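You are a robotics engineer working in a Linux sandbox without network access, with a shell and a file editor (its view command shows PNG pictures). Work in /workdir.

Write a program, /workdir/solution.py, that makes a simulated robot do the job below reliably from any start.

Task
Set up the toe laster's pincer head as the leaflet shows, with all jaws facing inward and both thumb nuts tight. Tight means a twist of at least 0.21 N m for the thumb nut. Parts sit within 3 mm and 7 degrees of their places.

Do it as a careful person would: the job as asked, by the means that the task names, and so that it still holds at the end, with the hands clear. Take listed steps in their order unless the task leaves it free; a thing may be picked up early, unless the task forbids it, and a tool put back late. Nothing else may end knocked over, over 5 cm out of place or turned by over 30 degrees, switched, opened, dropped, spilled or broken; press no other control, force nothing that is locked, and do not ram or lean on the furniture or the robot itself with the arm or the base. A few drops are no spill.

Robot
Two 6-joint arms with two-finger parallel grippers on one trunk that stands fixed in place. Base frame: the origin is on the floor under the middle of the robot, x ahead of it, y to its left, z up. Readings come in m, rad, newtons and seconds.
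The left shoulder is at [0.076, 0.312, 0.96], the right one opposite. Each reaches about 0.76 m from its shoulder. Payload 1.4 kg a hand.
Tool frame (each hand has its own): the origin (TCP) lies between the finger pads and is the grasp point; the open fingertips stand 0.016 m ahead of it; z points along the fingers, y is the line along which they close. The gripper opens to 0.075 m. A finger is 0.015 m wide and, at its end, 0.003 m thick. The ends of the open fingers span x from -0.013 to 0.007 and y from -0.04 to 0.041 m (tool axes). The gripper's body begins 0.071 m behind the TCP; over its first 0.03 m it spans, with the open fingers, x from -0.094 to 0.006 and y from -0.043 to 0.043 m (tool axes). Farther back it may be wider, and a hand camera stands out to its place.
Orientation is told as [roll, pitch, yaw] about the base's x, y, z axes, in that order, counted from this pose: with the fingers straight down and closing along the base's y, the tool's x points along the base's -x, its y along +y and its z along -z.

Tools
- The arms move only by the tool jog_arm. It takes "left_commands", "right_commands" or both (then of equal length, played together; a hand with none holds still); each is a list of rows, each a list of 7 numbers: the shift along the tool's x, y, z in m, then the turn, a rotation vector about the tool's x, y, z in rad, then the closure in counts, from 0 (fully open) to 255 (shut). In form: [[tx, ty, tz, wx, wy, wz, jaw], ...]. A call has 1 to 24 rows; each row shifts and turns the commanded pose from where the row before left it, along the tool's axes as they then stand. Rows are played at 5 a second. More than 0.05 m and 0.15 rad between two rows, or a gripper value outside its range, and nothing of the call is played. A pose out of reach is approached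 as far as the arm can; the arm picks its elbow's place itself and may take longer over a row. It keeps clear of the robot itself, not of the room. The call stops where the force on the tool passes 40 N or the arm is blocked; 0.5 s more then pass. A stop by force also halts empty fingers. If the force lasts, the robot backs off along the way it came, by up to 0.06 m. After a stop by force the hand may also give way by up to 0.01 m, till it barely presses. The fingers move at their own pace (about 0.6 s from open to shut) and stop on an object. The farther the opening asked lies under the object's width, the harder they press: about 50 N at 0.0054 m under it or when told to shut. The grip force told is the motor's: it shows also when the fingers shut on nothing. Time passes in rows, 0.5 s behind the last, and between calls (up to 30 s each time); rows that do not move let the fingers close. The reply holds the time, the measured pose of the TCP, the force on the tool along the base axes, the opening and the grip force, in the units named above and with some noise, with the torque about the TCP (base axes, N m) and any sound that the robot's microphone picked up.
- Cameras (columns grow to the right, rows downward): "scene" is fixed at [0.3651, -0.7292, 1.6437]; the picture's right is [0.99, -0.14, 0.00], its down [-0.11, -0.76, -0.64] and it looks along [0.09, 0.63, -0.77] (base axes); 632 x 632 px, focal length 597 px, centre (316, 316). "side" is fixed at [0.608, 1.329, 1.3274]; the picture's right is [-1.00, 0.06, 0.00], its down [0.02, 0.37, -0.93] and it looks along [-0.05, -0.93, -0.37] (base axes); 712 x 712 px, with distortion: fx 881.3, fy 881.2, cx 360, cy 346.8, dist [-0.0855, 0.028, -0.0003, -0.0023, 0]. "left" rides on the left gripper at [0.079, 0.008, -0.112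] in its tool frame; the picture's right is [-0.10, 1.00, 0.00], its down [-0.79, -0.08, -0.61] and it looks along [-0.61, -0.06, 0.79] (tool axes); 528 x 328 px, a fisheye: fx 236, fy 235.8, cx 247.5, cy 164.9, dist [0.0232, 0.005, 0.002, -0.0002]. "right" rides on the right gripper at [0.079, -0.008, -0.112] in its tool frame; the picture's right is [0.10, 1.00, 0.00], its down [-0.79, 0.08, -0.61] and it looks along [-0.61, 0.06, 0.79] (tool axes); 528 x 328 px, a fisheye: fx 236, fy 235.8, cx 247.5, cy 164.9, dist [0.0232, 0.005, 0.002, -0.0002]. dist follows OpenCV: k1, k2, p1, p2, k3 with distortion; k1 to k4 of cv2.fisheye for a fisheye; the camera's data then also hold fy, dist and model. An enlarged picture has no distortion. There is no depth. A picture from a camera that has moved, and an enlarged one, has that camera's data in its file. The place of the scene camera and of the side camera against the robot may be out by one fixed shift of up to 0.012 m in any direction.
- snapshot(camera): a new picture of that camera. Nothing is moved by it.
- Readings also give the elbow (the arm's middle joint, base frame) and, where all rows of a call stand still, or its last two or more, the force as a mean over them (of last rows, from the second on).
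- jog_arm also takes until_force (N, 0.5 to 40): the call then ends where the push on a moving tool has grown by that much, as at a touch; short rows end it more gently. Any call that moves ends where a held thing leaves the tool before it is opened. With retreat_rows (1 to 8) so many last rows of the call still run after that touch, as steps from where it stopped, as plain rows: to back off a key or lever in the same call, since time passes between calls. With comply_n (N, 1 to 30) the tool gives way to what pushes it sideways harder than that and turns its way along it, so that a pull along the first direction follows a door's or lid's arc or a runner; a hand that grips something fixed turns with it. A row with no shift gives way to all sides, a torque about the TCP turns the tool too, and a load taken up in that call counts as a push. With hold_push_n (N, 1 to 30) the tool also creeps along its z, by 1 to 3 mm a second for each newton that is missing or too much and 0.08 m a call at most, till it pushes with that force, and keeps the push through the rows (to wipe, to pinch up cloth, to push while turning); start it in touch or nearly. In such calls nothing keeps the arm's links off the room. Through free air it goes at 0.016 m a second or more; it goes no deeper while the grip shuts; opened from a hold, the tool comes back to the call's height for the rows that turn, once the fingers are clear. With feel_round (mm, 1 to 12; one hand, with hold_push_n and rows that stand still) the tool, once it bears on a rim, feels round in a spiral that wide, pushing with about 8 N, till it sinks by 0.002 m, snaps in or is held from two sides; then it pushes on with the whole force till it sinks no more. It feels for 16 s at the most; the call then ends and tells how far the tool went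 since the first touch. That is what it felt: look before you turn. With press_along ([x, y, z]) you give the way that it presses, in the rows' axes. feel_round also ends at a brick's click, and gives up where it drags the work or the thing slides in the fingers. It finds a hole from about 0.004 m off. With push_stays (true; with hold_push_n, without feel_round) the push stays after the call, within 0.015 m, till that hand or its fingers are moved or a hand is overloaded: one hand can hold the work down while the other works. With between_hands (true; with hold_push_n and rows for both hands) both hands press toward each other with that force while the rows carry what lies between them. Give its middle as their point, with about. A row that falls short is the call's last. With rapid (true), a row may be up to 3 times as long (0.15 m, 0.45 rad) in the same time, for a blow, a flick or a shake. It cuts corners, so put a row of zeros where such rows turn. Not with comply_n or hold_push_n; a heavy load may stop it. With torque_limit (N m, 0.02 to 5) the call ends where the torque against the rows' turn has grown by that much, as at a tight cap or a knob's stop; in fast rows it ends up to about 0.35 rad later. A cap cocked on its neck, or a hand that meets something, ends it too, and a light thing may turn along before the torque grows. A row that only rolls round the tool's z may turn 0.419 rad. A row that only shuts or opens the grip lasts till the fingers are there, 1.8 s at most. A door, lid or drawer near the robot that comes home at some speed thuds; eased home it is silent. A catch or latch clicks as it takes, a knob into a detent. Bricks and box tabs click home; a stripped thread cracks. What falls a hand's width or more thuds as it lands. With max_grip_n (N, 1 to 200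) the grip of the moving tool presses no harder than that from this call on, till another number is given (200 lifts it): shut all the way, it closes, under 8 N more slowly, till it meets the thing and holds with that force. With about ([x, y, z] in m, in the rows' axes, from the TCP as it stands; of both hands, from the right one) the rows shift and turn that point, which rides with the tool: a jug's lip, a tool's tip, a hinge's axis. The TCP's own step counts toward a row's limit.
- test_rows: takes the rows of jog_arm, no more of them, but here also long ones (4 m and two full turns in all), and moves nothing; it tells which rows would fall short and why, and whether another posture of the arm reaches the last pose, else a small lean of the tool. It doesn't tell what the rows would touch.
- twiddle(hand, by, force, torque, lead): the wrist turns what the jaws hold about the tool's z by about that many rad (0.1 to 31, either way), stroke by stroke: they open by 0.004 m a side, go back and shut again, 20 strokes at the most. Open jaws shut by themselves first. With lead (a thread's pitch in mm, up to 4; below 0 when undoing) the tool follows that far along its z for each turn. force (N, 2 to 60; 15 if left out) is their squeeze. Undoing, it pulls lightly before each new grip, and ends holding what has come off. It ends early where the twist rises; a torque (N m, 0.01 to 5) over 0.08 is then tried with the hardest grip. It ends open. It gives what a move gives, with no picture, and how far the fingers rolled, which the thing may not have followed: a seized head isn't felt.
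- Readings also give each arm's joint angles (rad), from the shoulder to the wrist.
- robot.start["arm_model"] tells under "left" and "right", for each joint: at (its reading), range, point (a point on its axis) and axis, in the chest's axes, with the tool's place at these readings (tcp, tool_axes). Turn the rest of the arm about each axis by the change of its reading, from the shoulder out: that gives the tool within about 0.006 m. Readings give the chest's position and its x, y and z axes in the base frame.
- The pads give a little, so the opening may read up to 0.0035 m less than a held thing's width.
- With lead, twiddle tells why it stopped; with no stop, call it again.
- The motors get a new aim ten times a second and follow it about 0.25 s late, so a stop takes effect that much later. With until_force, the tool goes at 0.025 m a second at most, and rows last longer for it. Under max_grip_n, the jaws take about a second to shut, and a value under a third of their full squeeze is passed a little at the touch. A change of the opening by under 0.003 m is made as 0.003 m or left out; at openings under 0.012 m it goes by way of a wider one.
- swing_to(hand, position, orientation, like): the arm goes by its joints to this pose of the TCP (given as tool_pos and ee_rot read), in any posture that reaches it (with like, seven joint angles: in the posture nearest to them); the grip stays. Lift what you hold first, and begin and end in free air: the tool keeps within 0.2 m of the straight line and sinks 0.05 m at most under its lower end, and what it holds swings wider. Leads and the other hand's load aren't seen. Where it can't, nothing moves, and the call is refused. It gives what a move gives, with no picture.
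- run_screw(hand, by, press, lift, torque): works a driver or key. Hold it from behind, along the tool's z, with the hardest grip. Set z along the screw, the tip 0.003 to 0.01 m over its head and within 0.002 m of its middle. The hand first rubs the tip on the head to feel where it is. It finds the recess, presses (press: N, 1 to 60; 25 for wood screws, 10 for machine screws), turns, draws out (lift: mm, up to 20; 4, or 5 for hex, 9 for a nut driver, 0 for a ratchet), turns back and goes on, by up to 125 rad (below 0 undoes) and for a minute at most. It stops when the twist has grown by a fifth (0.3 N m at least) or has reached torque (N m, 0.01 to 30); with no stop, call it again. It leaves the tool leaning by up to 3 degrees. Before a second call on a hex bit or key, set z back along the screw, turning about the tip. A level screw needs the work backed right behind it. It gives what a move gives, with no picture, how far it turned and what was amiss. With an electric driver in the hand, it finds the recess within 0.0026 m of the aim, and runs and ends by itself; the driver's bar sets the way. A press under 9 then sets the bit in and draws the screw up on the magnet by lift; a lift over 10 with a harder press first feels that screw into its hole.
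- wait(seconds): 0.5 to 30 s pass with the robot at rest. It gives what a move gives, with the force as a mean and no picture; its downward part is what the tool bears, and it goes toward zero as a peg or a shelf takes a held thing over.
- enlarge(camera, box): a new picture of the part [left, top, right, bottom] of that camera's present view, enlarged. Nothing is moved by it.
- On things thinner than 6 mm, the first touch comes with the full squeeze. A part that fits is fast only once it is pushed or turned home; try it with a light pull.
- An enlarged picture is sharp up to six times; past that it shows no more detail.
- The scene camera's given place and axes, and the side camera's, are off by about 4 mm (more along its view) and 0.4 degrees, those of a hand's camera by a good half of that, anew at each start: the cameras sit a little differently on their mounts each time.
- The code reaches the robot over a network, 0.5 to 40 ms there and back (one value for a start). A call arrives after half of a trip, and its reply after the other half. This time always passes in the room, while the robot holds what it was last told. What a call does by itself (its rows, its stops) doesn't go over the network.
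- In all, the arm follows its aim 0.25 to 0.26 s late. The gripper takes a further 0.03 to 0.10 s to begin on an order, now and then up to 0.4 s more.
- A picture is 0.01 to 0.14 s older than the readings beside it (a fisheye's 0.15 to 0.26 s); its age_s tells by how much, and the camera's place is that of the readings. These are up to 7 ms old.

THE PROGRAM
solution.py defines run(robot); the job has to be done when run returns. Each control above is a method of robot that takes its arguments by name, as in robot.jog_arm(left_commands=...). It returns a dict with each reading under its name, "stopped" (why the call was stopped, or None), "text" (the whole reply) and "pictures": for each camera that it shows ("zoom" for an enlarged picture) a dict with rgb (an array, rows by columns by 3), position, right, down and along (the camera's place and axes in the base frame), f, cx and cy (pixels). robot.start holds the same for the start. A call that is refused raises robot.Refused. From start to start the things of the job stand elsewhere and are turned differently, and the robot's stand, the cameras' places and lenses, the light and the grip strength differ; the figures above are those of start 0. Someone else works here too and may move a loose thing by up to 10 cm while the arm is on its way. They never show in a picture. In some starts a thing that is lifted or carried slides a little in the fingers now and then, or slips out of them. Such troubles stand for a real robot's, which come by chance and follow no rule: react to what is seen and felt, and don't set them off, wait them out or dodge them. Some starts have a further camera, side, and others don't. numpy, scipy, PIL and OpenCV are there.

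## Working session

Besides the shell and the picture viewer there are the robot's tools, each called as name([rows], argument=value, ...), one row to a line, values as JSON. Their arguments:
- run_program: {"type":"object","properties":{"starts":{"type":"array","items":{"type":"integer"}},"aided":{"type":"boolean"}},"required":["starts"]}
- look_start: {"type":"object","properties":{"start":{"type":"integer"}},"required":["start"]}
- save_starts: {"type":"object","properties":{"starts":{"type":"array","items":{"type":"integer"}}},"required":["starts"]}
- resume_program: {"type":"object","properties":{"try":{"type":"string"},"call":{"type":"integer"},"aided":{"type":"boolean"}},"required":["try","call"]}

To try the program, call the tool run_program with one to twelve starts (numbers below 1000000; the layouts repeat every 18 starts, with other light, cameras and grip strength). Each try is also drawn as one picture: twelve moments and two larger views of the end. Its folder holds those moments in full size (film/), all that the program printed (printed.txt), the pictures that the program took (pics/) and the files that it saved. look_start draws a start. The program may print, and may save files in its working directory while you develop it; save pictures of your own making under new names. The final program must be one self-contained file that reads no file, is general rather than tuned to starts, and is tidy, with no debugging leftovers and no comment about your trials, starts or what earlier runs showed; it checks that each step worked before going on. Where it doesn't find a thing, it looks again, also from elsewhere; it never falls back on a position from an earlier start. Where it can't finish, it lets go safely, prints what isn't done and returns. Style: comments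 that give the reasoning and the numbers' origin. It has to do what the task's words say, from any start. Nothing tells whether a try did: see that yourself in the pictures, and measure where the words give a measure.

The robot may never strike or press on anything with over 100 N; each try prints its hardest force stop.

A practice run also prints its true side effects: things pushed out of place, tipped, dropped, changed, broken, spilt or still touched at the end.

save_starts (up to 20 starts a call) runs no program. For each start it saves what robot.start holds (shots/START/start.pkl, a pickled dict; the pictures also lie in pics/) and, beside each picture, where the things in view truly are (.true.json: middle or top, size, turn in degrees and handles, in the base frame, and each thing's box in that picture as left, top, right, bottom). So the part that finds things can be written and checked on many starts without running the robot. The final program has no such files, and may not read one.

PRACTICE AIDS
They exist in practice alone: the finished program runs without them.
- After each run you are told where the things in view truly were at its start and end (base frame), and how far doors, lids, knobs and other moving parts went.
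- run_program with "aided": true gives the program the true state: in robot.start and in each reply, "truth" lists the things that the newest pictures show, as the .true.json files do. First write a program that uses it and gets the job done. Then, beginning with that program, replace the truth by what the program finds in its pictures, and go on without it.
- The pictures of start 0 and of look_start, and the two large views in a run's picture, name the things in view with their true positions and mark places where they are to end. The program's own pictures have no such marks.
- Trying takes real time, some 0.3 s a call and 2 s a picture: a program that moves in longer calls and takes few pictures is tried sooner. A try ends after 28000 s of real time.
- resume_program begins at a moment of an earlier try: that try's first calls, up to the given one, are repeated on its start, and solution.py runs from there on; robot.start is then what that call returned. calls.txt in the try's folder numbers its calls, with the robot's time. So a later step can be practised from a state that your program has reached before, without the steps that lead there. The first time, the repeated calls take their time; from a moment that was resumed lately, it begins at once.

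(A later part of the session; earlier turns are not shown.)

```bash
cd /workdir; sed -n 1854,2402p solution.py
```

```text
# ================================================================ the job

class Setback(Exception):
    """A step did not work out; the job looks at how things stand and plans anew."""


GRIP_FORCE = 50         # N, to carry a part
DRAG_FORCE = 2          # N, on the top of a part that weighs less than a third of that
BENCH_FRICTION = 0.5
TIGHT = 0.33            # N m over the idle reading: the 0.21 asked for, and four times the readings' noise
PITCH = 1.25 * MM       # the studs are M8


class Job:
    def __init__(self, robot):
        self.robot, self.world = robot, World(robot)
        self.arms = self.world.arms
        self.gauge = None
        self.freed = Counter()      # for each kind: how often it was tried to free one ahead of its turn
        self.homes = {arm: self.home_for(arm) for arm in self.arms}

    # ---- getting about

    def home_for(self, arm):
        """The posture to wait in: swung outward, to where it hides least of the bench from the scene camera."""
        bench = np.mgrid[0.2:0.75:0.03, -0.6:0.6:0.03, BENCH:1].reshape(3, -1).T
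        eye = self.world.cameras[0].pose[:3, 3]
        return min((tucked(swing) for swing in (-1.15, -1.5, -1.85, -2.2, -0.8)),
                   key=lambda joints: hidden(bench, eye, arm.body(joints)).sum() // 8)

    def relief(self, but=None, wary=False):
        return Relief(self.world.solids(but), UNKNOWN if wary else BENCH)

    @staticmethod
    def travel(arm, joints, relief):
        path = None if joints is None else route(arm, joints, relief)
        if path is None:
            raise Setback(f'no way for the {arm.side} arm')
        if not arm.follow(path, 0.04):
            raise Setback(f'the {arm.side} arm was held up')

    @staticmethod
    def rise(arm, relief):
        """Up to where the fingers have room to open all the way."""
        ways = ways_out(arm, arm.joints, relief, OPEN, must=True)
        if ways and len(ways[0][1]) > 1 and not arm.follow(ways[0][1], 0.03):
            raise Setback(f'the {arm.side} arm was held up')

    def park(self, but=None, wary=False):
        for arm in self.arms:
            if arm is not but and abs(arm.joints - self.homes[arm]).max() > 0.15:
                self.travel(arm, self.homes[arm], self.relief(wary=wary))

    @staticmethod
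    def viewpoints(arm, target, near, far, relief):
        """Postures, clear of everything, in which the hand camera has the target in its middle."""
        n = 800
        R = (Rotation.from_rotvec(RANDOM.normal(0, 0.45, (n, 3)) * [1, 1, 0])
             * Rotation.from_rotvec(np.outer(RANDOM.uniform(-np.pi, np.pi, n), EZ))).as_matrix() @ DOWN
        T = np.tile(np.eye(4), (n, 1, 1))
        T[:, :3, :3] = R
        # Aimed a little above the picture's middle, where the fingers are not in the way.
        ahead = apply(arm.mount, np.outer(RANDOM.uniform(near, far, n), unit(np.array([0, -0.25, 1]))))
        T[:, :3, 3] = target - (R @ ahead[..., None])[..., 0]
        joints = arm.joints_for(T)
        joints = joints[(arm.slack(joints) > 0.15) & (R[:, 2, 2] < -0.4)]
        return joints[free(arm, joints, relief, (30, 30))]

    def go_and_look(self, target, radius, near, far):
        """A hand camera's picture of that place, steeply from above; each call finds another viewpoint."""
        relief, plain = self.relief(wary=True), self.relief()
        for arm in sorted(self.arms, key=lambda arm: norm(target - shoulder(arm.side))):
            joints = self.viewpoints(arm, target, near, far, relief)
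            eyes = (arm.tool_at(joints) @ arm.mount)[:, :3, 3]
            costs = 2 * plain.hides(target, eyes) - unit(eyes - target)[:, 2] + RANDOM.uniform(0, 0.3, len(eyes))
            if len(joints):
                self.park(but=arm, wary=True)
                self.travel(arm, joints[costs.argmin()], relief)
                return arm.look(target, radius)
        return None

    # ---- taking stock

    def cameras_in_turn(self):
        """For the head and the leaflet, which are large: the fixed cameras, first as things are and then
        with the arms out of their way, and at last the hand cameras, turned to the bench's middle."""
        yield from self.world.cameras
        self.park(wary=True)
        yield from self.world.cameras
        for arm in self.arms:
            self.park(but=arm, wary=True)
            self.travel(arm, tucked(0.5), self.relief(wary=True))
            yield arm

    def find_fixtures(self):
        world, best = self.world, Fit(np.eye(4))
        for camera in self.cameras_in_turn():
            best = max(best, world.find_head(camera), key=lambda fit: fit.match)
            if best.match > 0.65:
                break
        if best.match < 0.4:
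            raise Setback('the pincer head is nowhere to be seen')
        world.head = Thing(HEAD, frame(rot_z(heading(best.pose)), (*best.pose[:2, 3], BENCH)))
        # Till it is seen, the leaflet is taken to stand as near as it could: against the head's back.
        world.leaflet = Thing(LEAFLET, world.head.pose @ level(140, 0, 0))
        world.things = [world.head, world.leaflet]
        for camera in self.cameras_in_turn():
            if world.sight_leaflet(camera):
                break

    def gauge_arm(self, arm):
        """Looks at the head from postures as unlike each other as can be; tells how many bore fruit."""
        world, relief = self.world, self.relief(wary=True)
        self.park(but=arm, wary=True)
        choice = self.viewpoints(arm, world.head.middle, 0.22, 0.4, relief)
        tour = [choice[norm(choice - choice.mean(0)).argmin()]] if len(choice) else []
        while 0 < len(tour) < 9:
            tour.append(choice[norm(choice[:, None] - np.array(tour)).min(1).argmax()])
        seen = 0
        while tour:
            joints = tour.pop(norm(np.array(tour) - arm.joints).argmin() if seen else 0)
            try:
                self.travel(arm, joints, relief)
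            except Setback:
                continue
            view = arm.look(world.head.middle, 0.19)
            # The readings may be 6 degrees out: some 50 mm at this distance.
            fit = view and world.sight_head(view, *((60, 8) if seen == 0 else (30, 4) if seen < 3 else (12, 1.5)))
            if fit and fit.match > 0.4:
                seen += 1
                self.gauge.add(arm, view, fit)
                world.head.pose = self.gauge.head
                view.pose = arm.tool @ arm.camera_on_tool()
                world.learn_bench_colour(view)
        return seen

    def survey(self):
        world = self.world
        self.find_fixtures()
        self.gauge = Gauge(self.arms, world.head.pose)
        for arm in self.arms:
            seen = self.gauge_arm(arm)
            if seen < 6 and seen + self.gauge_arm(arm) < 4:
                raise Setback(f'the {arm.side} arm could not be gauged')
        self.park(wary=True)
        for camera in world.cameras:
            world.anchor(camera)
        any(world.sight_leaflet(camera) for camera in world.cameras)
        self.search()
        world.stake_out()

    def search(self):
        """Looks for all that is missing: with the scene camera, and then close up from place to place."""
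        world = self.world
        from_afar = int(bool(world.leads))
        for look in range(15):
            if not world.missing():
                break
            try:
                # Where a thing was lost is looked at first: only a hand camera can tell how it has fallen.
                if look == from_afar:
                    self.park(wary=True)
                    view = world.cameras[0].whole()
                else:
                    view = self.go_and_look(world.likeliest_place(), 0.2, 0.22, 0.32)
            except Setback:
                continue
            if view:
                world.scan(view)
        world.leads = []

    def recheck(self):
        """Forgets the loose things that are plainly no longer where they were."""
        world = self.world
        self.park(wary=True)
        for thing in [t for t in world.things if t.kind not in (HEAD, LEAFLET) and not t.seat]:
            fit = world.sight(world.cameras[0], thing)
            if fit.score < SURE and world.in_plain_view(world.cameras[0], thing):
                world.forget(thing)

    # ---- choosing

    def outlook(self, thing, cleared):
        """The relief when the thing's turn has come; cleared: without the parts that will have left the bench."""
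        world = self.world
        earlier = world.seats[:[seat.kind for seat in world.seats].index(thing.kind)]
        gone = [seat.kind for seat in earlier if cleared]
        return Relief([(seat.kind.solid, world.head.pose @ seat.pose) for seat in earlier if not seat.thing]
                      + [(t.kind.solid, t.pose) for t in world.things if t is not thing and (t.seat or t.kind not in gone)])

    def ways(self, things, seat):
        """The first move of the best way to bring one of the things to the seat, or None. A thing of
        another kind is only taken to where it can wait for its own."""
        world, later = self.world, None
        if things[0].kind is not seat.kind:
            later, T = self.outlook(things[0], False), inv(world.head.pose) @ things[0].pose
            seat = max((seat for seat in world.seats if seat.kind is things[0].kind),
                       key=lambda seat: seat.pose[2, 2] * T[2, 2] - norm((seat.pose - T)[:3, 3]))
        goal, reliefs = seat.goal(world.head.pose), {thing: self.relief(thing) for thing in things}
        moves = [] if later else [plan(self.arms, thing, goal, reliefs[thing]) for thing in things]
        # A stop can't win against a direct move that costs less than the stop and two fair grips.
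        if min([move.cost for move in moves if move], default=np.inf) > STOP_COST + 1.5:
            moves += [plan(self.arms, thing, goal, relief, stops_for(thing, later or relief, world.ground, goal), later)
                      for thing, relief in reliefs.items()]
        return min(filter(None, moves), key=lambda move: move.cost, default=None)

    def foresee(self, seat):
        """A move that frees a part which the filled head would shut in, or which is hard to get at anyway."""
        for thing in self.world.things:
            if thing.kind.grips and not thing.seat and self.freed[thing.kind] < 8:
                relief = self.relief(thing)
                now, then = (pick_cost(self.arms, thing.kind, thing.pose, r) for r in (relief, self.outlook(thing, True)))
                if then > AWKWARD:
                    self.freed[thing.kind] += thing.kind is not seat.kind
                    move = plan_push(self.arms, thing, relief, self.relief(), min(now, 9)) if now > AWKWARD else None
                    move = move or (self.ways([thing], seat) if now < then - 1 else None)
                    if move:
                        return move
        return None

    def choose(self, seat):
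        goal = self.world.head.pose @ seat.pose
        things = [t for t in self.world.things if t.kind is seat.kind and not t.seat]
        # A plate that lies the wrong way up for this side is the other side's.
        things = [t for t in things if seat.kind is not PLATE or t.pose[2, 2] * goal[2, 2] > 0] or things
        if not things:
            raise Setback(f'no {seat.kind.name} is to be seen')
        move = (self.foresee(seat) or self.ways(things, seat)
                or plan_push(self.arms, things[0], self.relief(things[0]), self.relief(), 9))
        if move is None:
            self.world.forget(things[0])    # a closer look may show that it lies otherwise
            raise Setback(f'no grip takes the {seat.kind.name} to its place')
        return move

    # ---- pushing

    def push(self, move):
        arm, thing, world = move.arm, move.thing, self.world
        relief, start, way = self.relief(), move.start, unit(move.stroke)
        self.park(but=arm)
        self.rise(arm, relief)
        arm.open_to(move.opening, max_grip_n=10)
        self.travel(arm, arm.solve(backed(start, APPROACH), 0), relief)
        fit = world.sight(arm, thing)
        if fit.score > FOUND:
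            start = shifted(start, gap(fit.pose, thing.pose, thing.kind.solid.middle)[:3])
        if arm.line(shifted(start, 2 * MM * EZ)):
            arm.settle(start, TIP, within=1.2, care=(1, 1, 1), tries=6)
            if move.drags:
                arm.sink(shifted(start, -10 * MM * EZ), TIP)
                start, press, away = arm.tool, DRAG_FORCE, EZ
            else:
                start, press, away = shifted(start, PUSH_GAP * way), 0, -way
                arm.line(start)
            # Unbraced, the soft wrist would give way and ride up over the thing.
            arm.thrust = BENCH_FRICTION * (thing.kind.weight + press) * way - press * EZ
            arm.line(shifted(start, move.stroke), pace=0.006)
            arm.bear(np.zeros(3))
            arm.line(shifted(arm.tool, 0.01 * away))
        arm.line(backed(arm.tool, APPROACH))
        # Where it has really got to has to be seen anew.
        thing.pose = move.end
        world.forget(thing)
        self.search()

    # ---- picking

    def pick(self, move):
        arm, thing, world = move.arm, move.thing, self.world
        kind, relief = thing.kind, self.relief()
        thing.pose = move.start
        self.park(but=arm)
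        self.rise(arm, relief)
        arm.open_to(move.width + TO_PICK)
        self.travel(arm, arm.solve(backed(thing.pose @ move.grip, APPROACH), 0), relief)
        fit = world.sight(arm, thing, all_turns=True)
        if fit.score < SURE:
            world.forget(thing)
            raise Setback(f'the {kind.name} is not where it was')
        moved, thing.pose = gap(fit.pose, thing.pose, kind.solid.middle), fit.pose
        if norm(moved[:3]) > 12 * MM or norm(moved[3:]) > 12 * DEG:
            raise Setback(f'the {kind.name} lies otherwise than was thought')
        tool = thing.pose @ move.grip
        if norm(moved[:3]) > 2 * MM or norm(moved[3:]) > 2 * DEG:
            arm.line(backed(tool, APPROACH - 0.008), rest=0)
        there = arm.line(shifted(tool, 2 * MM * EZ))
        if there:
            arm.settle(tool, (0, 0, 0.01), within=1.2, care=(1, 1, 1), tries=8)
            there = norm(gap(tool, arm.tool)[:3]) < 5 * MM
        if there:
            arm.open_to(0, max_grip_n=GRIP_FORCE)
        # The pads give, so that the opening reads some 1.5 mm less than the part.
        if not there or abs(arm.width + 1.5 * MM - move.width) > 4 * MM:
            arm.open_to(max(arm.width, move.width) + TO_PICK)
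            arm.line(backed(arm.tool, APPROACH))
            raise Setback(f'the fingers missed the {kind.name}')
        # Shutting squares the part up between the pads.
        grip, pinch = inv(arm.tool) @ thing.pose, apply(move.grip, (0, 0, 0.008))
        square = Rotation.from_matrix(swing_onto(grip[:3, :3] @ move.grip[:3, 1], EY)).as_rotvec()
        arm.grip = nudged(grip, np.r_[0, -apply(grip, pinch)[1], 0, square], apply(grip, pinch))
        arm.load, arm.held_width = thing, move.width
        if not arm.line(shifted(arm.tool, LIFT * EZ)):
            raise Setback(f'the {kind.name} did not come up')
        if apply(thing.pose, kind.solid.corners)[:, 0].min() < TRUNK.corners[:, 0].max() + 10 * MM:
            arm.line(shifted(arm.tool, 10 * MM * EX))       # or it would scrape up along the trunk

    def sight_load(self, arm):
        """How the load sits in the fingers; False if that can't be made out. Between the pads it can only
        slide and swing."""
        if not arm.still_holds():
            raise Setback(f'the {arm.load.kind.name} has slipped out')
        thing, tool, world = arm.load, arm.tool, self.world
        kind, T = thing.kind, tool @ arm.grip
        middle = apply(T, kind.solid.middle)
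        view = arm.look(middle, kind.solid.radius + 0.015)
        screens = view and world.screens(view, thing)
        # Where the head hides most of what the fingers leave to be seen, a fit would do more harm than good.
        if not view or view.share_shown(kind.solid, T, screens, arm.hand(tool)) < 0.6:
            return True
        prior = leeway([2.5, 0.7, 2.5], [1, 4, 1], tool[:3, :3], tool[:3, 3] - middle)
        fits = [world.judge(view, kind, refine(view, kind.solid, T, prior, screens, 3), screens)]
        # A pose that shows few edges, as a plate seen edge-on, fits nearly anything.
        if fits[0].score < 0.6 or fits[0].points < 100:
            for swing in sorted(range(-72, 73, 6), key=abs):
                slides = [tool @ nudged(arm.grip, np.array([x * MM, 0, z * MM, 0, swing * DEG, 0]), 0.008 * EZ)
                          for x in range(-15, 16, 5) for z in range(-10, 31, 5)]
                fits.append(world.spot(view, kind, slides, 1.5, thing, prior, keep=1))
                if swing >= 12 and any(fit.match > 0.7 and fit.points > 100 for fit in fits):
                    break
        # Between fits that are about as good, the one that needs less to have happened is the likelier.
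        fit = max(fits, key=lambda fit: fit.score * fit.points ** 0.3 * (1.15 if fit is fits[0] else 1)
                  * np.exp(-norm(gap(fit.pose, T)[3:]) / (150 * DEG)))
        if fit.score > 0.15:
            arm.grip = inv(tool) @ fit.pose
        return fit.score > 0.15

    # ---- placing

    @staticmethod
    def let_go(arm, pose, spare):
        thing, tool = arm.load, arm.tool
        arm.bear(np.zeros(3))
        arm.open_to(arm.held_width + spare)
        thing.pose = pose
        if not arm.line(backed(tool, APPROACH)):
            arm.line(shifted(tool, LIFT * EZ))

    def put_down(self, move):
        arm = move.arm
        self.travel(arm, arm.solve(shifted(move.end, LIFT * EZ) @ inv(arm.grip), 0), self.relief())
        self.sight_load(arm)
        tool = move.end @ inv(arm.grip)
        if not arm.line(shifted(tool, 4 * MM * EZ)):
            raise Setback(f'the {move.thing.kind.name} could not be put down')
        arm.settle(shifted(tool, 3 * MM * EZ), arm.grip[:3, 3], within=1.5, tries=3)
        arm.line(shifted(arm.tool, (tool[2, 3] - arm.tool[2, 3] - 1 * MM) * EZ))
        self.let_go(arm, shifted(move.end, (arm.tool @ arm.grip - move.end)[:3, 3] * [1, 1, 0]), TO_PICK)

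    def shed(self, arm):
        """Gets a part out of the hand that is too askew to be stood anywhere."""
        thing, relief = arm.load, self.relief()
        tool = plan_shed(arm, relief, self.world.ground)
        if tool is None:
            raise Setback(f'there is no room to put the {thing.kind.name} down')
        self.travel(arm, arm.solve(shifted(tool, LIFT * EZ), 0), relief)
        arm.line(tool)
        self.let_go(arm, arm.tool @ arm.grip, TO_PICK)
        self.world.forget(thing)

    def head_nearby(self, arm):
        """The head's pose as this hand has it here, which takes out what the gauge left over."""
        view = arm.look(apply(arm.tool, (0.01, 0, 0.05)), 0.13)
        fit = self.world.sight_head(view, 1.5, 0.3)
        return fit.pose if fit.match > 0.3 else self.world.head.pose

    def insert(self, move, seat):
        """Brings the part over its seat by eye and lowers it. Where it stands on the rim instead of going
        in, feels round for the way; failing that, lifts it and tries again, farther and farther aside."""
        arm, world = move.arm, self.world
        place, head = inv(world.head.pose) @ shifted(move.end, -seat.stands * EZ), world.head.pose

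        def tool_for(height, aside=np.zeros(6)):
            return nudged(shifted(head @ place, height * EZ), aside) @ inv(arm.grip)

        def miss():
            return gap(arm.tool @ arm.grip, head @ place)

        def hover(height, aside, within):
            nonlocal head
            if not self.sight_load(arm):
                raise Setback(f'the {seat.kind.name} has swung out of sight')
            head = self.head_nearby(arm)
            goal = tool_for(seat.depth + height, aside)
            joints = arm.solve(goal, -0.01)
            if joints is None or (aside.any() and not self.relief().clear(arm_points(arm, joints[None], arm.width), (0, -1.5))):
                raise Setback(f'the {seat.kind.name} has slid too far in the fingers')
            if norm(gap(goal, arm.tool)[:3]) > 5 * MM and not arm.line(goal):
                raise Setback(f'the {seat.kind.name} did not get over its place')
            arm.settle(goal, arm.grip[:3, 3], within)

        def goes_in(aside):
            nonlocal head
            # Feeling twice lets a plate find first its stud and then its pin.
            for felt in range(3):
                if felt:
                    self.stir(arm, tool_for(miss()[2] - 2.5 * MM, aside), shift=4 * MM, twist=3 * DEG)
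                arm.sink(tool_for(seat.entered - 3 * MM, aside), arm.grip[:3, 3])
                self.sight_load(arm)
                head = self.head_nearby(arm)
                aslant, height = norm(miss()[3:]) > 8 * DEG, miss()[2]
                if aslant or not seat.entered < height < seat.depth + 3 * MM:
                    return not aslant and height < seat.entered and norm(miss()[:2]) < 3 * MM
            return False

        # As high as is in reach, so that it strikes nothing if it slides down in the fingers on the way.
        aloft = [arm.solve(tool_for(seat.depth + height * MM), 0) for height in (30, 20, 12)]
        self.travel(arm, next((joints for joints in aloft if joints is not None), None), self.relief())
        for trial in range(7):
            # A sunflower's pattern covers the ground evenly; the chamfers forgive about 1.5 mm.
            aside = 1.2 * MM * np.sqrt(trial) * np.r_[np.cos(2.4 * trial), np.sin(2.4 * trial), np.zeros(4)]
            hover(4 * MM, aside, within=1.2)
            hover(2 * MM, aside, within=0.7)
            if goes_in(aside):
                break
            arm.line(shifted(arm.tool, (seat.depth + 6 * MM - miss()[2]) * EZ))
        else:
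            raise Setback(f'the {seat.kind.name} does not go into its place')
        if seat.kind is NUT:
            self.start_thread(arm, head @ place)
        else:
            arm.line(shifted(arm.tool, -(miss()[2] + 0.5 * MM) * EZ), pace=0.008)
        # The other parts drop the last bit by themselves. A plate's weight hangs to one side, and a tilt of
        # about 2 degrees jams it on its pegs; rocked, it slides on each time that it passes level.
        for _ in range(3 * (seat.kind is PLATE)):
            self.sight_load(arm)
            if miss()[2] < 1.5 * MM:
                break
            self.stir(arm, tool_for(-3 * MM), tilt=3 * DEG)
        self.let_go(arm, move.end, TO_LET_GO)
        self.inspect(move.thing, seat, arm)

    @staticmethod
    def stir(arm, tool, shift=0.0, tilt=0.0, twist=0.0):
        """Takes the load's foot round that pose in a spiral, out to this shift, tilt and twist, and back."""
        turn = np.linspace(0, 6 * np.pi, 40)
        spiral = np.sin(turn / 6)[:, None] * np.c_[np.cos(turn), np.sin(turn)]
        path = arm.joints_for(np.array([nudged(tool, np.r_[shift * way, 0, tilt * way, twist * way[0]], (tool @ arm.grip)[:3, 3])
                                        for way in spiral]))
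        arm.follow(path[arm.slack(path) > -0.01], 0.003 if shift else 0.008)

    def inspect(self, thing, seat, arm=None):
        """Is the part in its seat? Where the first look leaves a doubt, looks again from elsewhere."""
        world, kind = self.world, thing.kind
        radius, place, fit = max(kind.solid.radius + 0.02, 0.09), world.head.pose @ seat.pose, Fit(thing.pose)
        for look in range(3):
            view = arm.look(thing.middle, radius) if arm and not look else self.go_and_look(thing.middle, radius, 0.16, 0.26)
            if view is None:
                continue
            head = world.sight_head(view, 1.5, 0.3)
            if head.match > 0.3:
                view.pose = world.head.pose @ inv(head.pose) @ view.pose
            # Once on its peg or in its socket, it can only be too high or, a pincer, face the wrong way.
            screens = world.screens(view, thing)
            fit = max((world.judge(view, kind, refine(view, kind.solid, shifted(place @ level(0, 0, 0, turn), height * MM * EZ),
                                                      leeway([0.3, 0.3, 4], 1), screens), screens)
                       for turn in (0, 180)[:1 + (kind in PINCERS)] for height in (0, 3, 6, 10, 14)), key=lambda fit: fit.match)
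            thing.pose = fit.pose if fit.match > 0.5 else thing.pose
            if fit.match > 0.5 and fit.points > 40 and seat.holds(inv(world.head.pose) @ fit.pose):
                thing.seat, seat.thing = seat, thing
                return
        thing.seat = seat.thing = None
        seat.tight = False
        if fit.match < 0.5:
            world.forget(thing)
        raise Setback(f'the {kind.name} does not sit in its place')

    # ---- the thumb nuts

    def start_thread(self, arm, nut):
        """Up to half a turn in the grip that brought the nut, so that it is on the thread when let go."""
        path = arm.joints_for(np.array([nudged(arm.tool, np.array([0, 0, -MM, 0, 0, -a * DEG]), nut[:3, 3])
                                        for a in range(0, 181, 10)]))
        path = path[:np.argmin(np.r_[arm.slack(path) > 0.1, False])]
        points = [arm_points(arm, arm.joints_for(backed(arm.tool_at(path), by)), arm.width + TO_LET_GO)
                  for by in (-MM, APPROACH)]
        fine = np.isfinite(points[1]).all((1, 2)) & self.relief().clear(np.nan_to_num(np.concatenate(points, 1)), Relief.TIGHT)
        path = path[:np.argmin(np.r_[fine, False])]
        if len(path) > 1:
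            arm.follow(path, 0.02, torque_limit=0.2)

    def tighten(self, seat):
        """Runs the nut down stroke by stroke in a light grip, which slips before the thread could strip."""
        world, thing, width = self.world, seat.thing, NUT.grips.widths[0]
        arm, stroke = plan_stroke(self.arms, world.head.pose @ seat.pose, self.relief(thing))
        if arm is None:
            raise Setback('no hand can turn the thumb nut')
        height = max((inv(world.head.pose @ seat.pose) @ thing.pose)[2, 3], 0)
        self.park(but=arm)
        self.rise(arm, self.relief())
        arm.open_to(width + TO_PICK)
        tool = shifted(world.head.pose @ seat.pose, height * EZ) @ stroke[0]
        self.travel(arm, arm.solve(backed(tool, APPROACH), 0), self.relief())
        nut = self.head_nearby(arm) @ seat.pose
        sweep = (len(stroke) - 1) / len(NUT.alike)
        if not arm.line(shifted(nut, height * EZ) @ stroke[0]):
            raise Setback('the fingers did not get to the thumb nut')
        # A turn and a half more than the height calls for leaves room for strokes that fall short.
        for _ in range(int((height / PITCH + 1.5) / sweep) + 4):
            path = arm.joints_for(shifted(nut, height * EZ) @ stroke)
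            arm.settle(arm.tool_at(path[0]), (0, 0, 0.008), within=1.2, tries=3)
            arm.open_to(0, max_grip_n=30)
            if abs(arm.width + 1.5 * MM - width) > 4 * MM:      # the nut is not between the fingers
                arm.open_to(width + TO_PICK)
                break
            ran_free = arm.follow(path, 0.031, rest=0, torque_limit=0.15)
            height = max(height - PITCH * sweep * ran_free, 0)
            self.turn_back(arm, path)
            if (not ran_free or height == 0) and self.prove_tight(arm, nut @ stroke[0], nut[:3, 3], height):
                seat.tight = True
                break
        arm.line(backed(arm.tool, APPROACH))
        self.inspect(thing, seat, arm)
        if not seat.tight:
            raise Setback('the thumb nut has not come tight')

    @staticmethod
    def turn_back(arm, path):
        arm.open_to(NUT.grips.widths[0] + TO_PICK)
        if not arm.follow(path[norm(path - arm.joints).argmin()::-1], 0.031, rest=0):
            raise Setback(f'the {arm.side} arm was held up')

    def prove_tight(self, arm, tool, axis, height):
        """Turns on by 2 degrees at a time, and reads the twist against that of the same turn with open
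        fingers, which is the joints' friction. Lets go at once where it is enough."""
        path = arm.joints_for(np.array([nudged(tool, np.array([0, 0, height, 0, 0, -a * DEG]), axis) for a in range(0, 45, 2)]))

        def twist(k):
            arm.play([arm.aim + path[k] - path[k - 1]], rest=0)
            return (arm.reply[arm.side + '_torque'] + np.cross(arm.tool[:3, 3] - axis, arm.reply[arm.side + '_force']))[2]
        idle = np.mean([twist(k) for k in range(1, 5)][1:])
        arm.open_to(0, max_grip_n=45)
        for k in range(5, len(path)):
            if twist(k) - idle > TIGHT:
                arm.open_to(NUT.grips.widths[0] + TO_PICK)
                return True
        self.turn_back(arm, path)
        return False

    # ---- the whole
```

```bash
cd /workdir; sed -n 1205,1343p solution.py; grep -n -A12 'def nut_solid' solution.py
```

```text
    return shifted(T, -by * T[..., :3, 2])


APPROACH = 0.045        # the fingers come in along their length from this far off
LIFT = 0.03             # a part rises by this much before it goes sideways: sockets are 18 mm deep
TO_PICK, TO_LET_GO = 0.011, 0.006    # how much wider than the part the fingers stand
STOP_COST = 3.0         # a stop on the bench is worth as much as a grip that is poor in every way
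AWKWARD = 3.8           # a pick that costs more than this has the fingers brush something


def grip_costs(arm, kind, grips, pose, relief, spare, among=None):
    """What each grip (columns) costs on a thing at that pose or at those alike (rows), with the fingers
    `spare` wider than it; inf where it can't be done."""
    tools = (pose @ kind.alike)[:, None] @ grips.poses
    costs = np.full(tools.shape[:2], np.inf)
    possible = tools[..., 2, 2] < -0.25
    k = np.nonzero(possible if among is None else possible & among)
    ways = [tools[k], backed(tools[k], APPROACH / 3), backed(tools[k], APPROACH), shifted(tools[k], LIFT * EZ)]
    joints = arm.joints_for(np.array(ways))
    slack = arm.slack(joints).min(0, initial=9)
    tilt = np.arccos(-ways[0][:, 2, 2].clip(-1, 1))
    cost = grips.dislikes[k[1]] + 0.6 * (tilt / (45 * DEG)) ** 2
    # Near its stops the arm has no room for corrections, and with a straight elbow it is least exact.
    cost += 1.2 * np.maximum(ramp(slack, 0.35, 0.05), ramp(joints[0, :, 2], 1.1, 0.47)) ** 2
    # The hand camera has to see the thing, from both ends of the approach; close by, even a peg fills its view.
    eyes = apply(np.array([ways[0], ways[2]]), arm.mount[None, :3, 3])
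    cost += 1.5 * sum(relief.hides(apply(pose, kind.solid.middle), eye[:, 0]) for eye in eyes).clip(0, 1)
    cost += 1.5 * ~relief.clear(eyes[0], (24, 12))
    for failed in arm.failures:
        cost += 1.5 * (norm(ways[0][:, :3, 3] - failed[:3, 3]) < 0.04) * ramp((ways[0] * failed)[:, :3, :3].sum((1, 2)), 2.6, 3)
    opening = np.minimum(grips.widths[k[1]] + spare, OPEN)
    for some in np.array_split(np.flatnonzero(slack > 0.06), len(slack) // 300 + 1):
        P = np.concatenate([arm_points(arm, q[some], opening[some]) for q in joints[:3]], 1)
        # A grip that the hand has already is not given up for a graze.
        kept = some[grips.in_hand[k[1][some]] & relief.clear(P, (0, -1.5))]
        costs[k[0][kept], k[1][kept]] = cost[kept] + 4
        for margin, extra in ((Relief.BARE, 3), (Relief.TIGHT, 1.2), (Relief.FAIR, 0.4), (Relief.AMPLE, 0)):
            ok = relief.clear(P, margin)
            some, P = some[ok], P[ok]
            costs[k[0][some], k[1][some]] = cost[some] + extra
    return costs


def pick_cost(arms, kind, pose, relief):
    return min(grip_costs(arm, kind, kind.grips, pose, relief, TO_PICK).min() for arm in arms)


class Move:
    """One pick and place: the thing, taken as lying at `start`, goes to `end` in that grip."""

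    def __init__(self, cost, arm, thing, grip, width, start, end, last):
        self.cost, self.arm, self.thing, self.grip, self.width = cost, arm, thing, grip, width
        self.start, self.end, self.last = start, end, last


def plan(arms, thing, goal, relief, stops=(), later=None):
    """The first move of the cheapest way to the goal, by up to three of the stops; None if there is none.
    A thing that is in a hand starts out in the grip that it has. later: if the thing's turn has not yet
    come, the relief as it will then be; it has to wait at a stop."""
    kind, grips = thing.kind, thing.kind.grips
    holding = [arm for arm in arms if arm.load is thing]
    if holding:
        grips = grips.and_also(inv(holding[0].grip), holding[0].held_width)
    count = len(grips.poses)

    def both_arms(pose, spare, among=None):
        among = [None] * len(arms) if among is None else among.reshape(len(arms), count)
        costs = np.hstack([grip_costs(arm, kind, grips, pose, relief, spare, some) for arm, some in zip(arms, among)])
        return costs.min(0), (pose @ kind.alike)[costs.argmin(0)]

    if holding:
        first, starts = np.full(len(arms) * count, np.inf), [thing.pose] * len(arms) * count
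        first[(arms.index(holding[0]) + 1) * count - 1] = 0
    else:
        first, starts = both_arms(thing.pose, TO_PICK)
    relief = later or relief
    last, ends = both_arms(goal, TO_LET_GO, np.tile(grips.dislikes < SHAKY, len(arms)))
    last = 1.5 * last       # the seat is where precision counts
    options = [(first + last + (np.inf if later else 0), ends, True)]
    if len(stops) and np.isfinite(first).any() and np.isfinite(last).any():
        for among in (np.isfinite(first) | np.isfinite(last), None):
            at, poses = map(np.array, zip(*[both_arms(stop, TO_PICK, among) for stop in stops]))
            onward = (at + last).min(1)
            for _ in range(2):
                onward = np.minimum(onward, STOP_COST + (at + (at + onward[:, None]).min(0)).min(1))
            options += [(first + at[n] + STOP_COST + onward[n], poses[n], False) for n in range(len(stops))]
            if min(option[0].min() for option in options) < np.inf:
                break
    costs, poses, is_last = min(options, key=lambda option: option[0].min())
    g = costs.argmin()
    if costs[g] < np.inf:
        arm, grip, width = arms[g // count], grips.poses[g % count], grips.widths[g % count]
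        return Move(costs[g], arm, thing, grip, width, starts[g], poses[g], is_last)
    return None


def plan_stroke(arms, nut, relief):
    """The arm, and the tool's poses in the nut's frame, for the longest easy clockwise stroke."""
    best = (-np.inf, None, None)
    steps = len(NUT.alike)
    for arm in arms:
        costs = grip_costs(arm, NUT, NUT.grips, nut, relief, TO_PICK)
        for length in range(steps // 8, steps * 165 // 360 + 2):     # up to 165 degrees fit in one call
            runs = (np.arange(steps)[:, None] - np.arange(length)) % steps
            worth = 1.5 * np.log(length - 1) - costs[runs].max(1)
            k, g = np.unravel_index(worth.argmax(), worth.shape)
            if worth[k, g] > best[0]:
                best = (worth[k, g], arm, NUT.alike[runs[k]] @ NUT.grips.poses[g])
    return best[1:]


def free_spots(relief, ground, need, goal):
    """A few places within the convex hull `ground` with `need` of free bench all round."""
    grid = np.mgrid[0.2:0.7:0.02, -0.45:0.45:0.02].reshape(2, -1).T
    inland = -(grid @ ground.equations[:, :2].T + ground.equations[:, 2]).max(1)
    taken = relief.heights > BENCH + 2 * MM
    room = cv2.distanceTransform((~taken).astype(np.uint8), cv2.DIST_L2, 3).ravel()[relief.cells(grid)] * relief.CELL
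    # Best are spots that both arms reach with ease, and then those on the way to the goal.
    reach = np.array([norm(grid - shoulder(side)[:2]) for side in MIRROR])
    cramped = 0.15 * ramp(room, need + 0.06, need + 0.015) + 9 * (room < need + 0.015) + 0.1 * ramp(grid[:, 0], 0.29, 0.2)
    # The bench may end right outside the hull, and what topples there goes over its edge.
    cramped += 0.1 * ramp(inland, 0.06, 0.01) + 9 * (inland < 0.01)
    spots = []
    for far in [reach.max(0)] * 3 + [abs(r - 0.36) + 0.3 * norm(grid - goal[:2, 3]) for r in reach]:
        cost = far + cramped + sum(9 * (norm(grid - spot) < 0.06) for spot in spots)
        if cost.min() < 9:
            spots.append(grid[cost.argmin()])
    return spots


def stops_for(thing, relief, ground, goal):
    """Poses on free bench in which the thing could be put down for a new grip."""
    solid, lying = thing.kind.solid, thing.pose[2, 2] * goal[2, 2] < 0.9
    rests = thing.kind.rests if lying else [max(thing.kind.rests, key=lambda T: T[2, :3] @ goal[2, :3])]
    spots = free_spots(relief, ground, solid.radius if lying else norm((solid.corners - solid.middle)[:, :2]).max(), goal)
    return [shifted(T, np.r_[spot - apply(T, solid.middle)[:2], BENCH])
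            for spot in spots for T in thing.kind.turned(rests, 45 if lying else 20)]


332:def nut_solid():
333-    """The knob has twelve sides, near enough to a circle; its collar goes below."""
334-    return Solid([Prism(circle(29.6, n=28), 5.4, 16, holes=[circle(8.8)]), Prism(circle(17.2), 0, 5.4, hide='t')], 1, 0.3)
335-
336-
337-def holder_solid():
338-    """Its sockets lie along the middle line, y; holders differ in how many they have."""
339-    return Solid([Prism(box_ring(60, 190, corner=5), 0, 20)], 2.5)
340-
341-
342-def leaflet_solid():
343-    """The board leans back at 60 degrees on a foot; origin under the middle of its lower edge."""
344-    return Solid([Prism(span(0, 306, -210, 210), -1, 0, pose=frame(rot(-60 * DEG * EY)), hide='bs'),
```

```bash
cd /workdir/runs/050_start328; python3 - <<'E'
import glob,re,cv2,numpy as np
fs=sorted(glob.glob('pics/*.png'),key=lambda f:int(re.findall(r'(\d+)_',f)[0]))
sel=[f for f in fs if 716<=int(re.findall(r'(\d+)_',f)[0])<=935]
print(len(sel))
tiles=[]
for f in sel:
    im=cv2.imread(f); im=cv2.resize(im,(200,200),interpolation=cv2.INTER_AREA)
    cv2.putText(im,f[5:-4],(2,14),0,0.5,(255,255,255),1); tiles.append(im)
while len(tiles)%8: tiles.append(np.zeros((200,200,3),np.uint8))
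cv2.imwrite('/workdir/view/m.jpg',np.vstack([np.hstack(tiles[i:i+8]) for i in range(0,len(tiles),8)]))
E
```

```text
33
```

View /workdir/view/m.jpg

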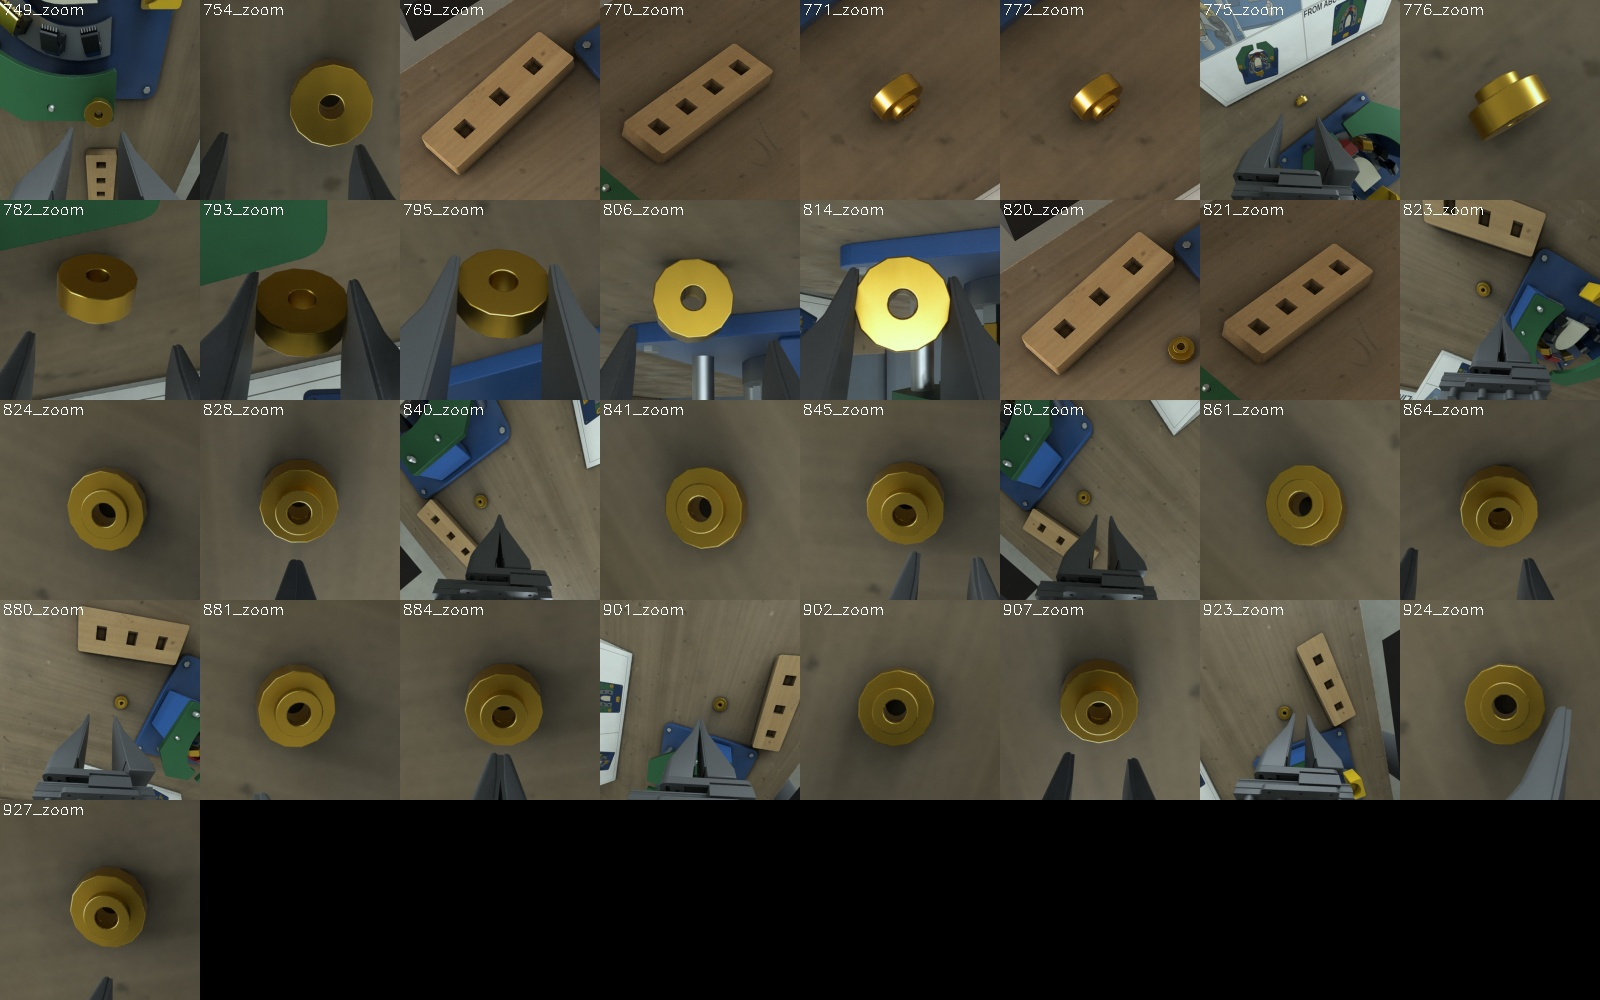

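```bash
cd /workdir; cat dev/plan_test.py; sed -n 1139,1204p solution.py
```

```text
from util import *
heads=pickle.load(open('/workdir/dev/heads.pkl','rb'));leaflets=pickle.load(open('/workdir/dev/leaflets.pkl','rb'))
def fake_job(L):
    job=Job(FakeRobot(L));w=job.world
    w.head=Thing(HEAD,frame(None,(*heads[L][:2,3],BENCH)));w.leaflet=Thing(LEAFLET,leaflets[L])
    w.things=[w.head,w.leaflet]+[t for t in things_from(layout_truth(L)) if t.kind is not LEAFLET]
    w.stake_out();return job
def play(job,seat):
    s='';w=job.world
    for it in range(16):
        before=list(w.things)
        try: m=job.choose(seat)
        except Setback as e:
            w.things=before
            t=[t for t in w.things if t.kind is seat.kind and not t.seat and (t.kind is not PLATE or t.pose[2,2]*seat.pose[2,2]>0)]
            if not t: return s+'none'
            t=t[0];rel=job.relief(t)
            s+='FAIL'+str([[int(np.isfinite(grip_costs(a,t.kind,t.kind.grips,p,rel,sp)).sum()) for a in job.arms] for p,sp in ((t.pose,TO_PICK),(seat.goal(w.head.pose),TO_LET_GO))]).replace(' ','')
            t.pose=w.head.pose@seat.pose;t.seat=seat;seat.thing=t;return s
        tl=lambda T:np.degrees(np.arccos(-(T@m.grip)[2,2]))
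        if m.thing.kind is not seat.kind: s+='('+m.thing.kind.name[:2]+')'
        s+=f"{m.arm.side[0].upper()}{m.cost:.1f}"+(('d%d_'%(m.opening/MM) if m.drags else 'p')+'%.0f@%.0f/%.0f'%(norm(m.stroke)/MM,np.degrees(np.arctan2(*m.stroke[1::-1])),np.degrees(np.arccos(-m.start[2,2]))) if type(m).__name__=='Push' else f'/{tl(m.end):.0f}')
        m.thing.pose=m.end
        if getattr(m,'last',0):
            m.thing.seat=seat;seat.thing=m.thing
            if seat.kind is NUT:
                a,st=plan_stroke(job.arms,w.head.pose@seat.pose,job.relief(m.thing));s+='~%s%d'%(a.side[0],len(st)) if a else '~NONE'
            return s
        s+='>'
    return s
if __name__=='__main__':
  for L in sys.argv[1:]:
    n,dx,dy=(list(map(int,L.split(':')))+[0,0])[:3]
    t0=time.time();job=fake_job(n)
    for t in job.world.things: t.pose=shifted(t.pose,np.array([dx,dy,0])*MM)
    job.world.stake_out()
    print(f'{L}: '+' '.join(seat.kind.name.split()[0][:2]+':'+play(job,seat) for seat in job.world.seats),f'{time.time()-t0:.0f}s',flush=True)
# ================================================================ planning

class Relief:
    """The heights of all that stands on the bench, on a 2 mm grid. What is clear of it is also free
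    to rise straight up."""

    CELL, ORIGIN, SHAPE = 2 * MM, np.array([-0.2, -1.0]), (700, 1000)
    # Margins beside and above things, in mm: four for work among the parts, and one for travel.
    BARE, TIGHT, FAIR, AMPLE, TRAVEL = (0, 1.4), (2, 1.4), (4, 1.4), (8, 1.4), (16, 14)

    def __init__(self, solids, floor=BENCH):
        self.heights = np.full(self.SHAPE, floor, np.float32)
        for solid, T in [(TRUNK, np.eye(4))] + solids:
            P = apply(T, solid.skin(1.5 if solid.radius < 0.22 else 2.5))
            np.maximum.at(self.heights.ravel(), self.cells(P), P[:, 2].astype(np.float32))
        self.swollen = {}

    def cells(self, P):
        i = ((P[..., 0] - self.ORIGIN[0]) / self.CELL).astype(np.int32).clip(0, self.SHAPE[0] - 1)
        j = ((P[..., 1] - self.ORIGIN[1]) / self.CELL).astype(np.int32).clip(0, self.SHAPE[1] - 1)
        return i * self.SHAPE[1] + j

    def over(self, P):
        """How high the points are over what lies below them."""
        return P[..., 2] - self.heights.ravel()[self.cells(P)]

    def clear(self, P, margin):
        """Are all the points (along the last axis but one) that far from everything?"""
        if margin not in self.swollen:
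            disc = cv2.getStructuringElement(cv2.MORPH_ELLIPSE, (margin[0] + 1,) * 2)
            self.swollen[margin] = cv2.dilate(self.heights, disc).ravel() + margin[1] * MM
        return (P[..., 2] > self.swollen[margin][self.cells(P)]).all(-1)

    def meets(self, eye, ray):
        """Where a thing on that line of sight would have its middle."""
        line = eye + np.arange(0, 3, 0.002)[:, None] * ray
        return line[np.argmax(self.over(line) < 0.012)]

    def hides(self, point, eyes):
        """For a stack of eyes: is the line of sight to the point cut off?"""
        line = np.linspace(0.08, 0.7, 20)[:, None] * (eyes - point)[:, None] + point
        return (self.over(line) < 0).any(-1)


def swollen_skin(solid, step, by):
    return np.vstack([P + by * MM * np.sign(P - P.mean(0)) for P in (p.skin(step * MM) for p in solid.prisms)])


# The arm as points: dense at the fingertips, sparse and with some mm to spare farther up.
FINGER_POINTS = np.vstack([p.skin(step * MM) for p, step in zip(FINGERS[1].prisms, (4, 5, 8, 11, 14, 20))])
HAND_POINTS = np.vstack([swollen_skin(PALM, 16, 3), swollen_skin(HAND_CAMERA, 10, 3)])
WRIST_POINTS, FOREARM_POINTS = swollen_skin(WRIST, 25, 6), swollen_skin(FOREARM, 45, 6)


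def arm_points(arm, joints, opening, load=None):
    """For a stack of postures: points all over the arm and on its load (points in the tool frame)."""
    frames = arm.links(joints)
    T = frames[5] @ FLANGE
    aside = np.reshape(opening, (-1, 1, 1)) / 2 * T[:, None, :3, 1]
    parts = [apply(T, FINGER_POINTS) + aside, apply(T, FINGER_POINTS * [1, -1, 1]) - aside, apply(T, HAND_POINTS),
             apply(frames[4], WRIST_POINTS), apply(frames[2], FOREARM_POINTS)]
    return np.concatenate(parts + ([] if load is None else [apply(T, load)]), 1)


def backed(T, by):
    """The tool pose drawn back along its fingers."""
```

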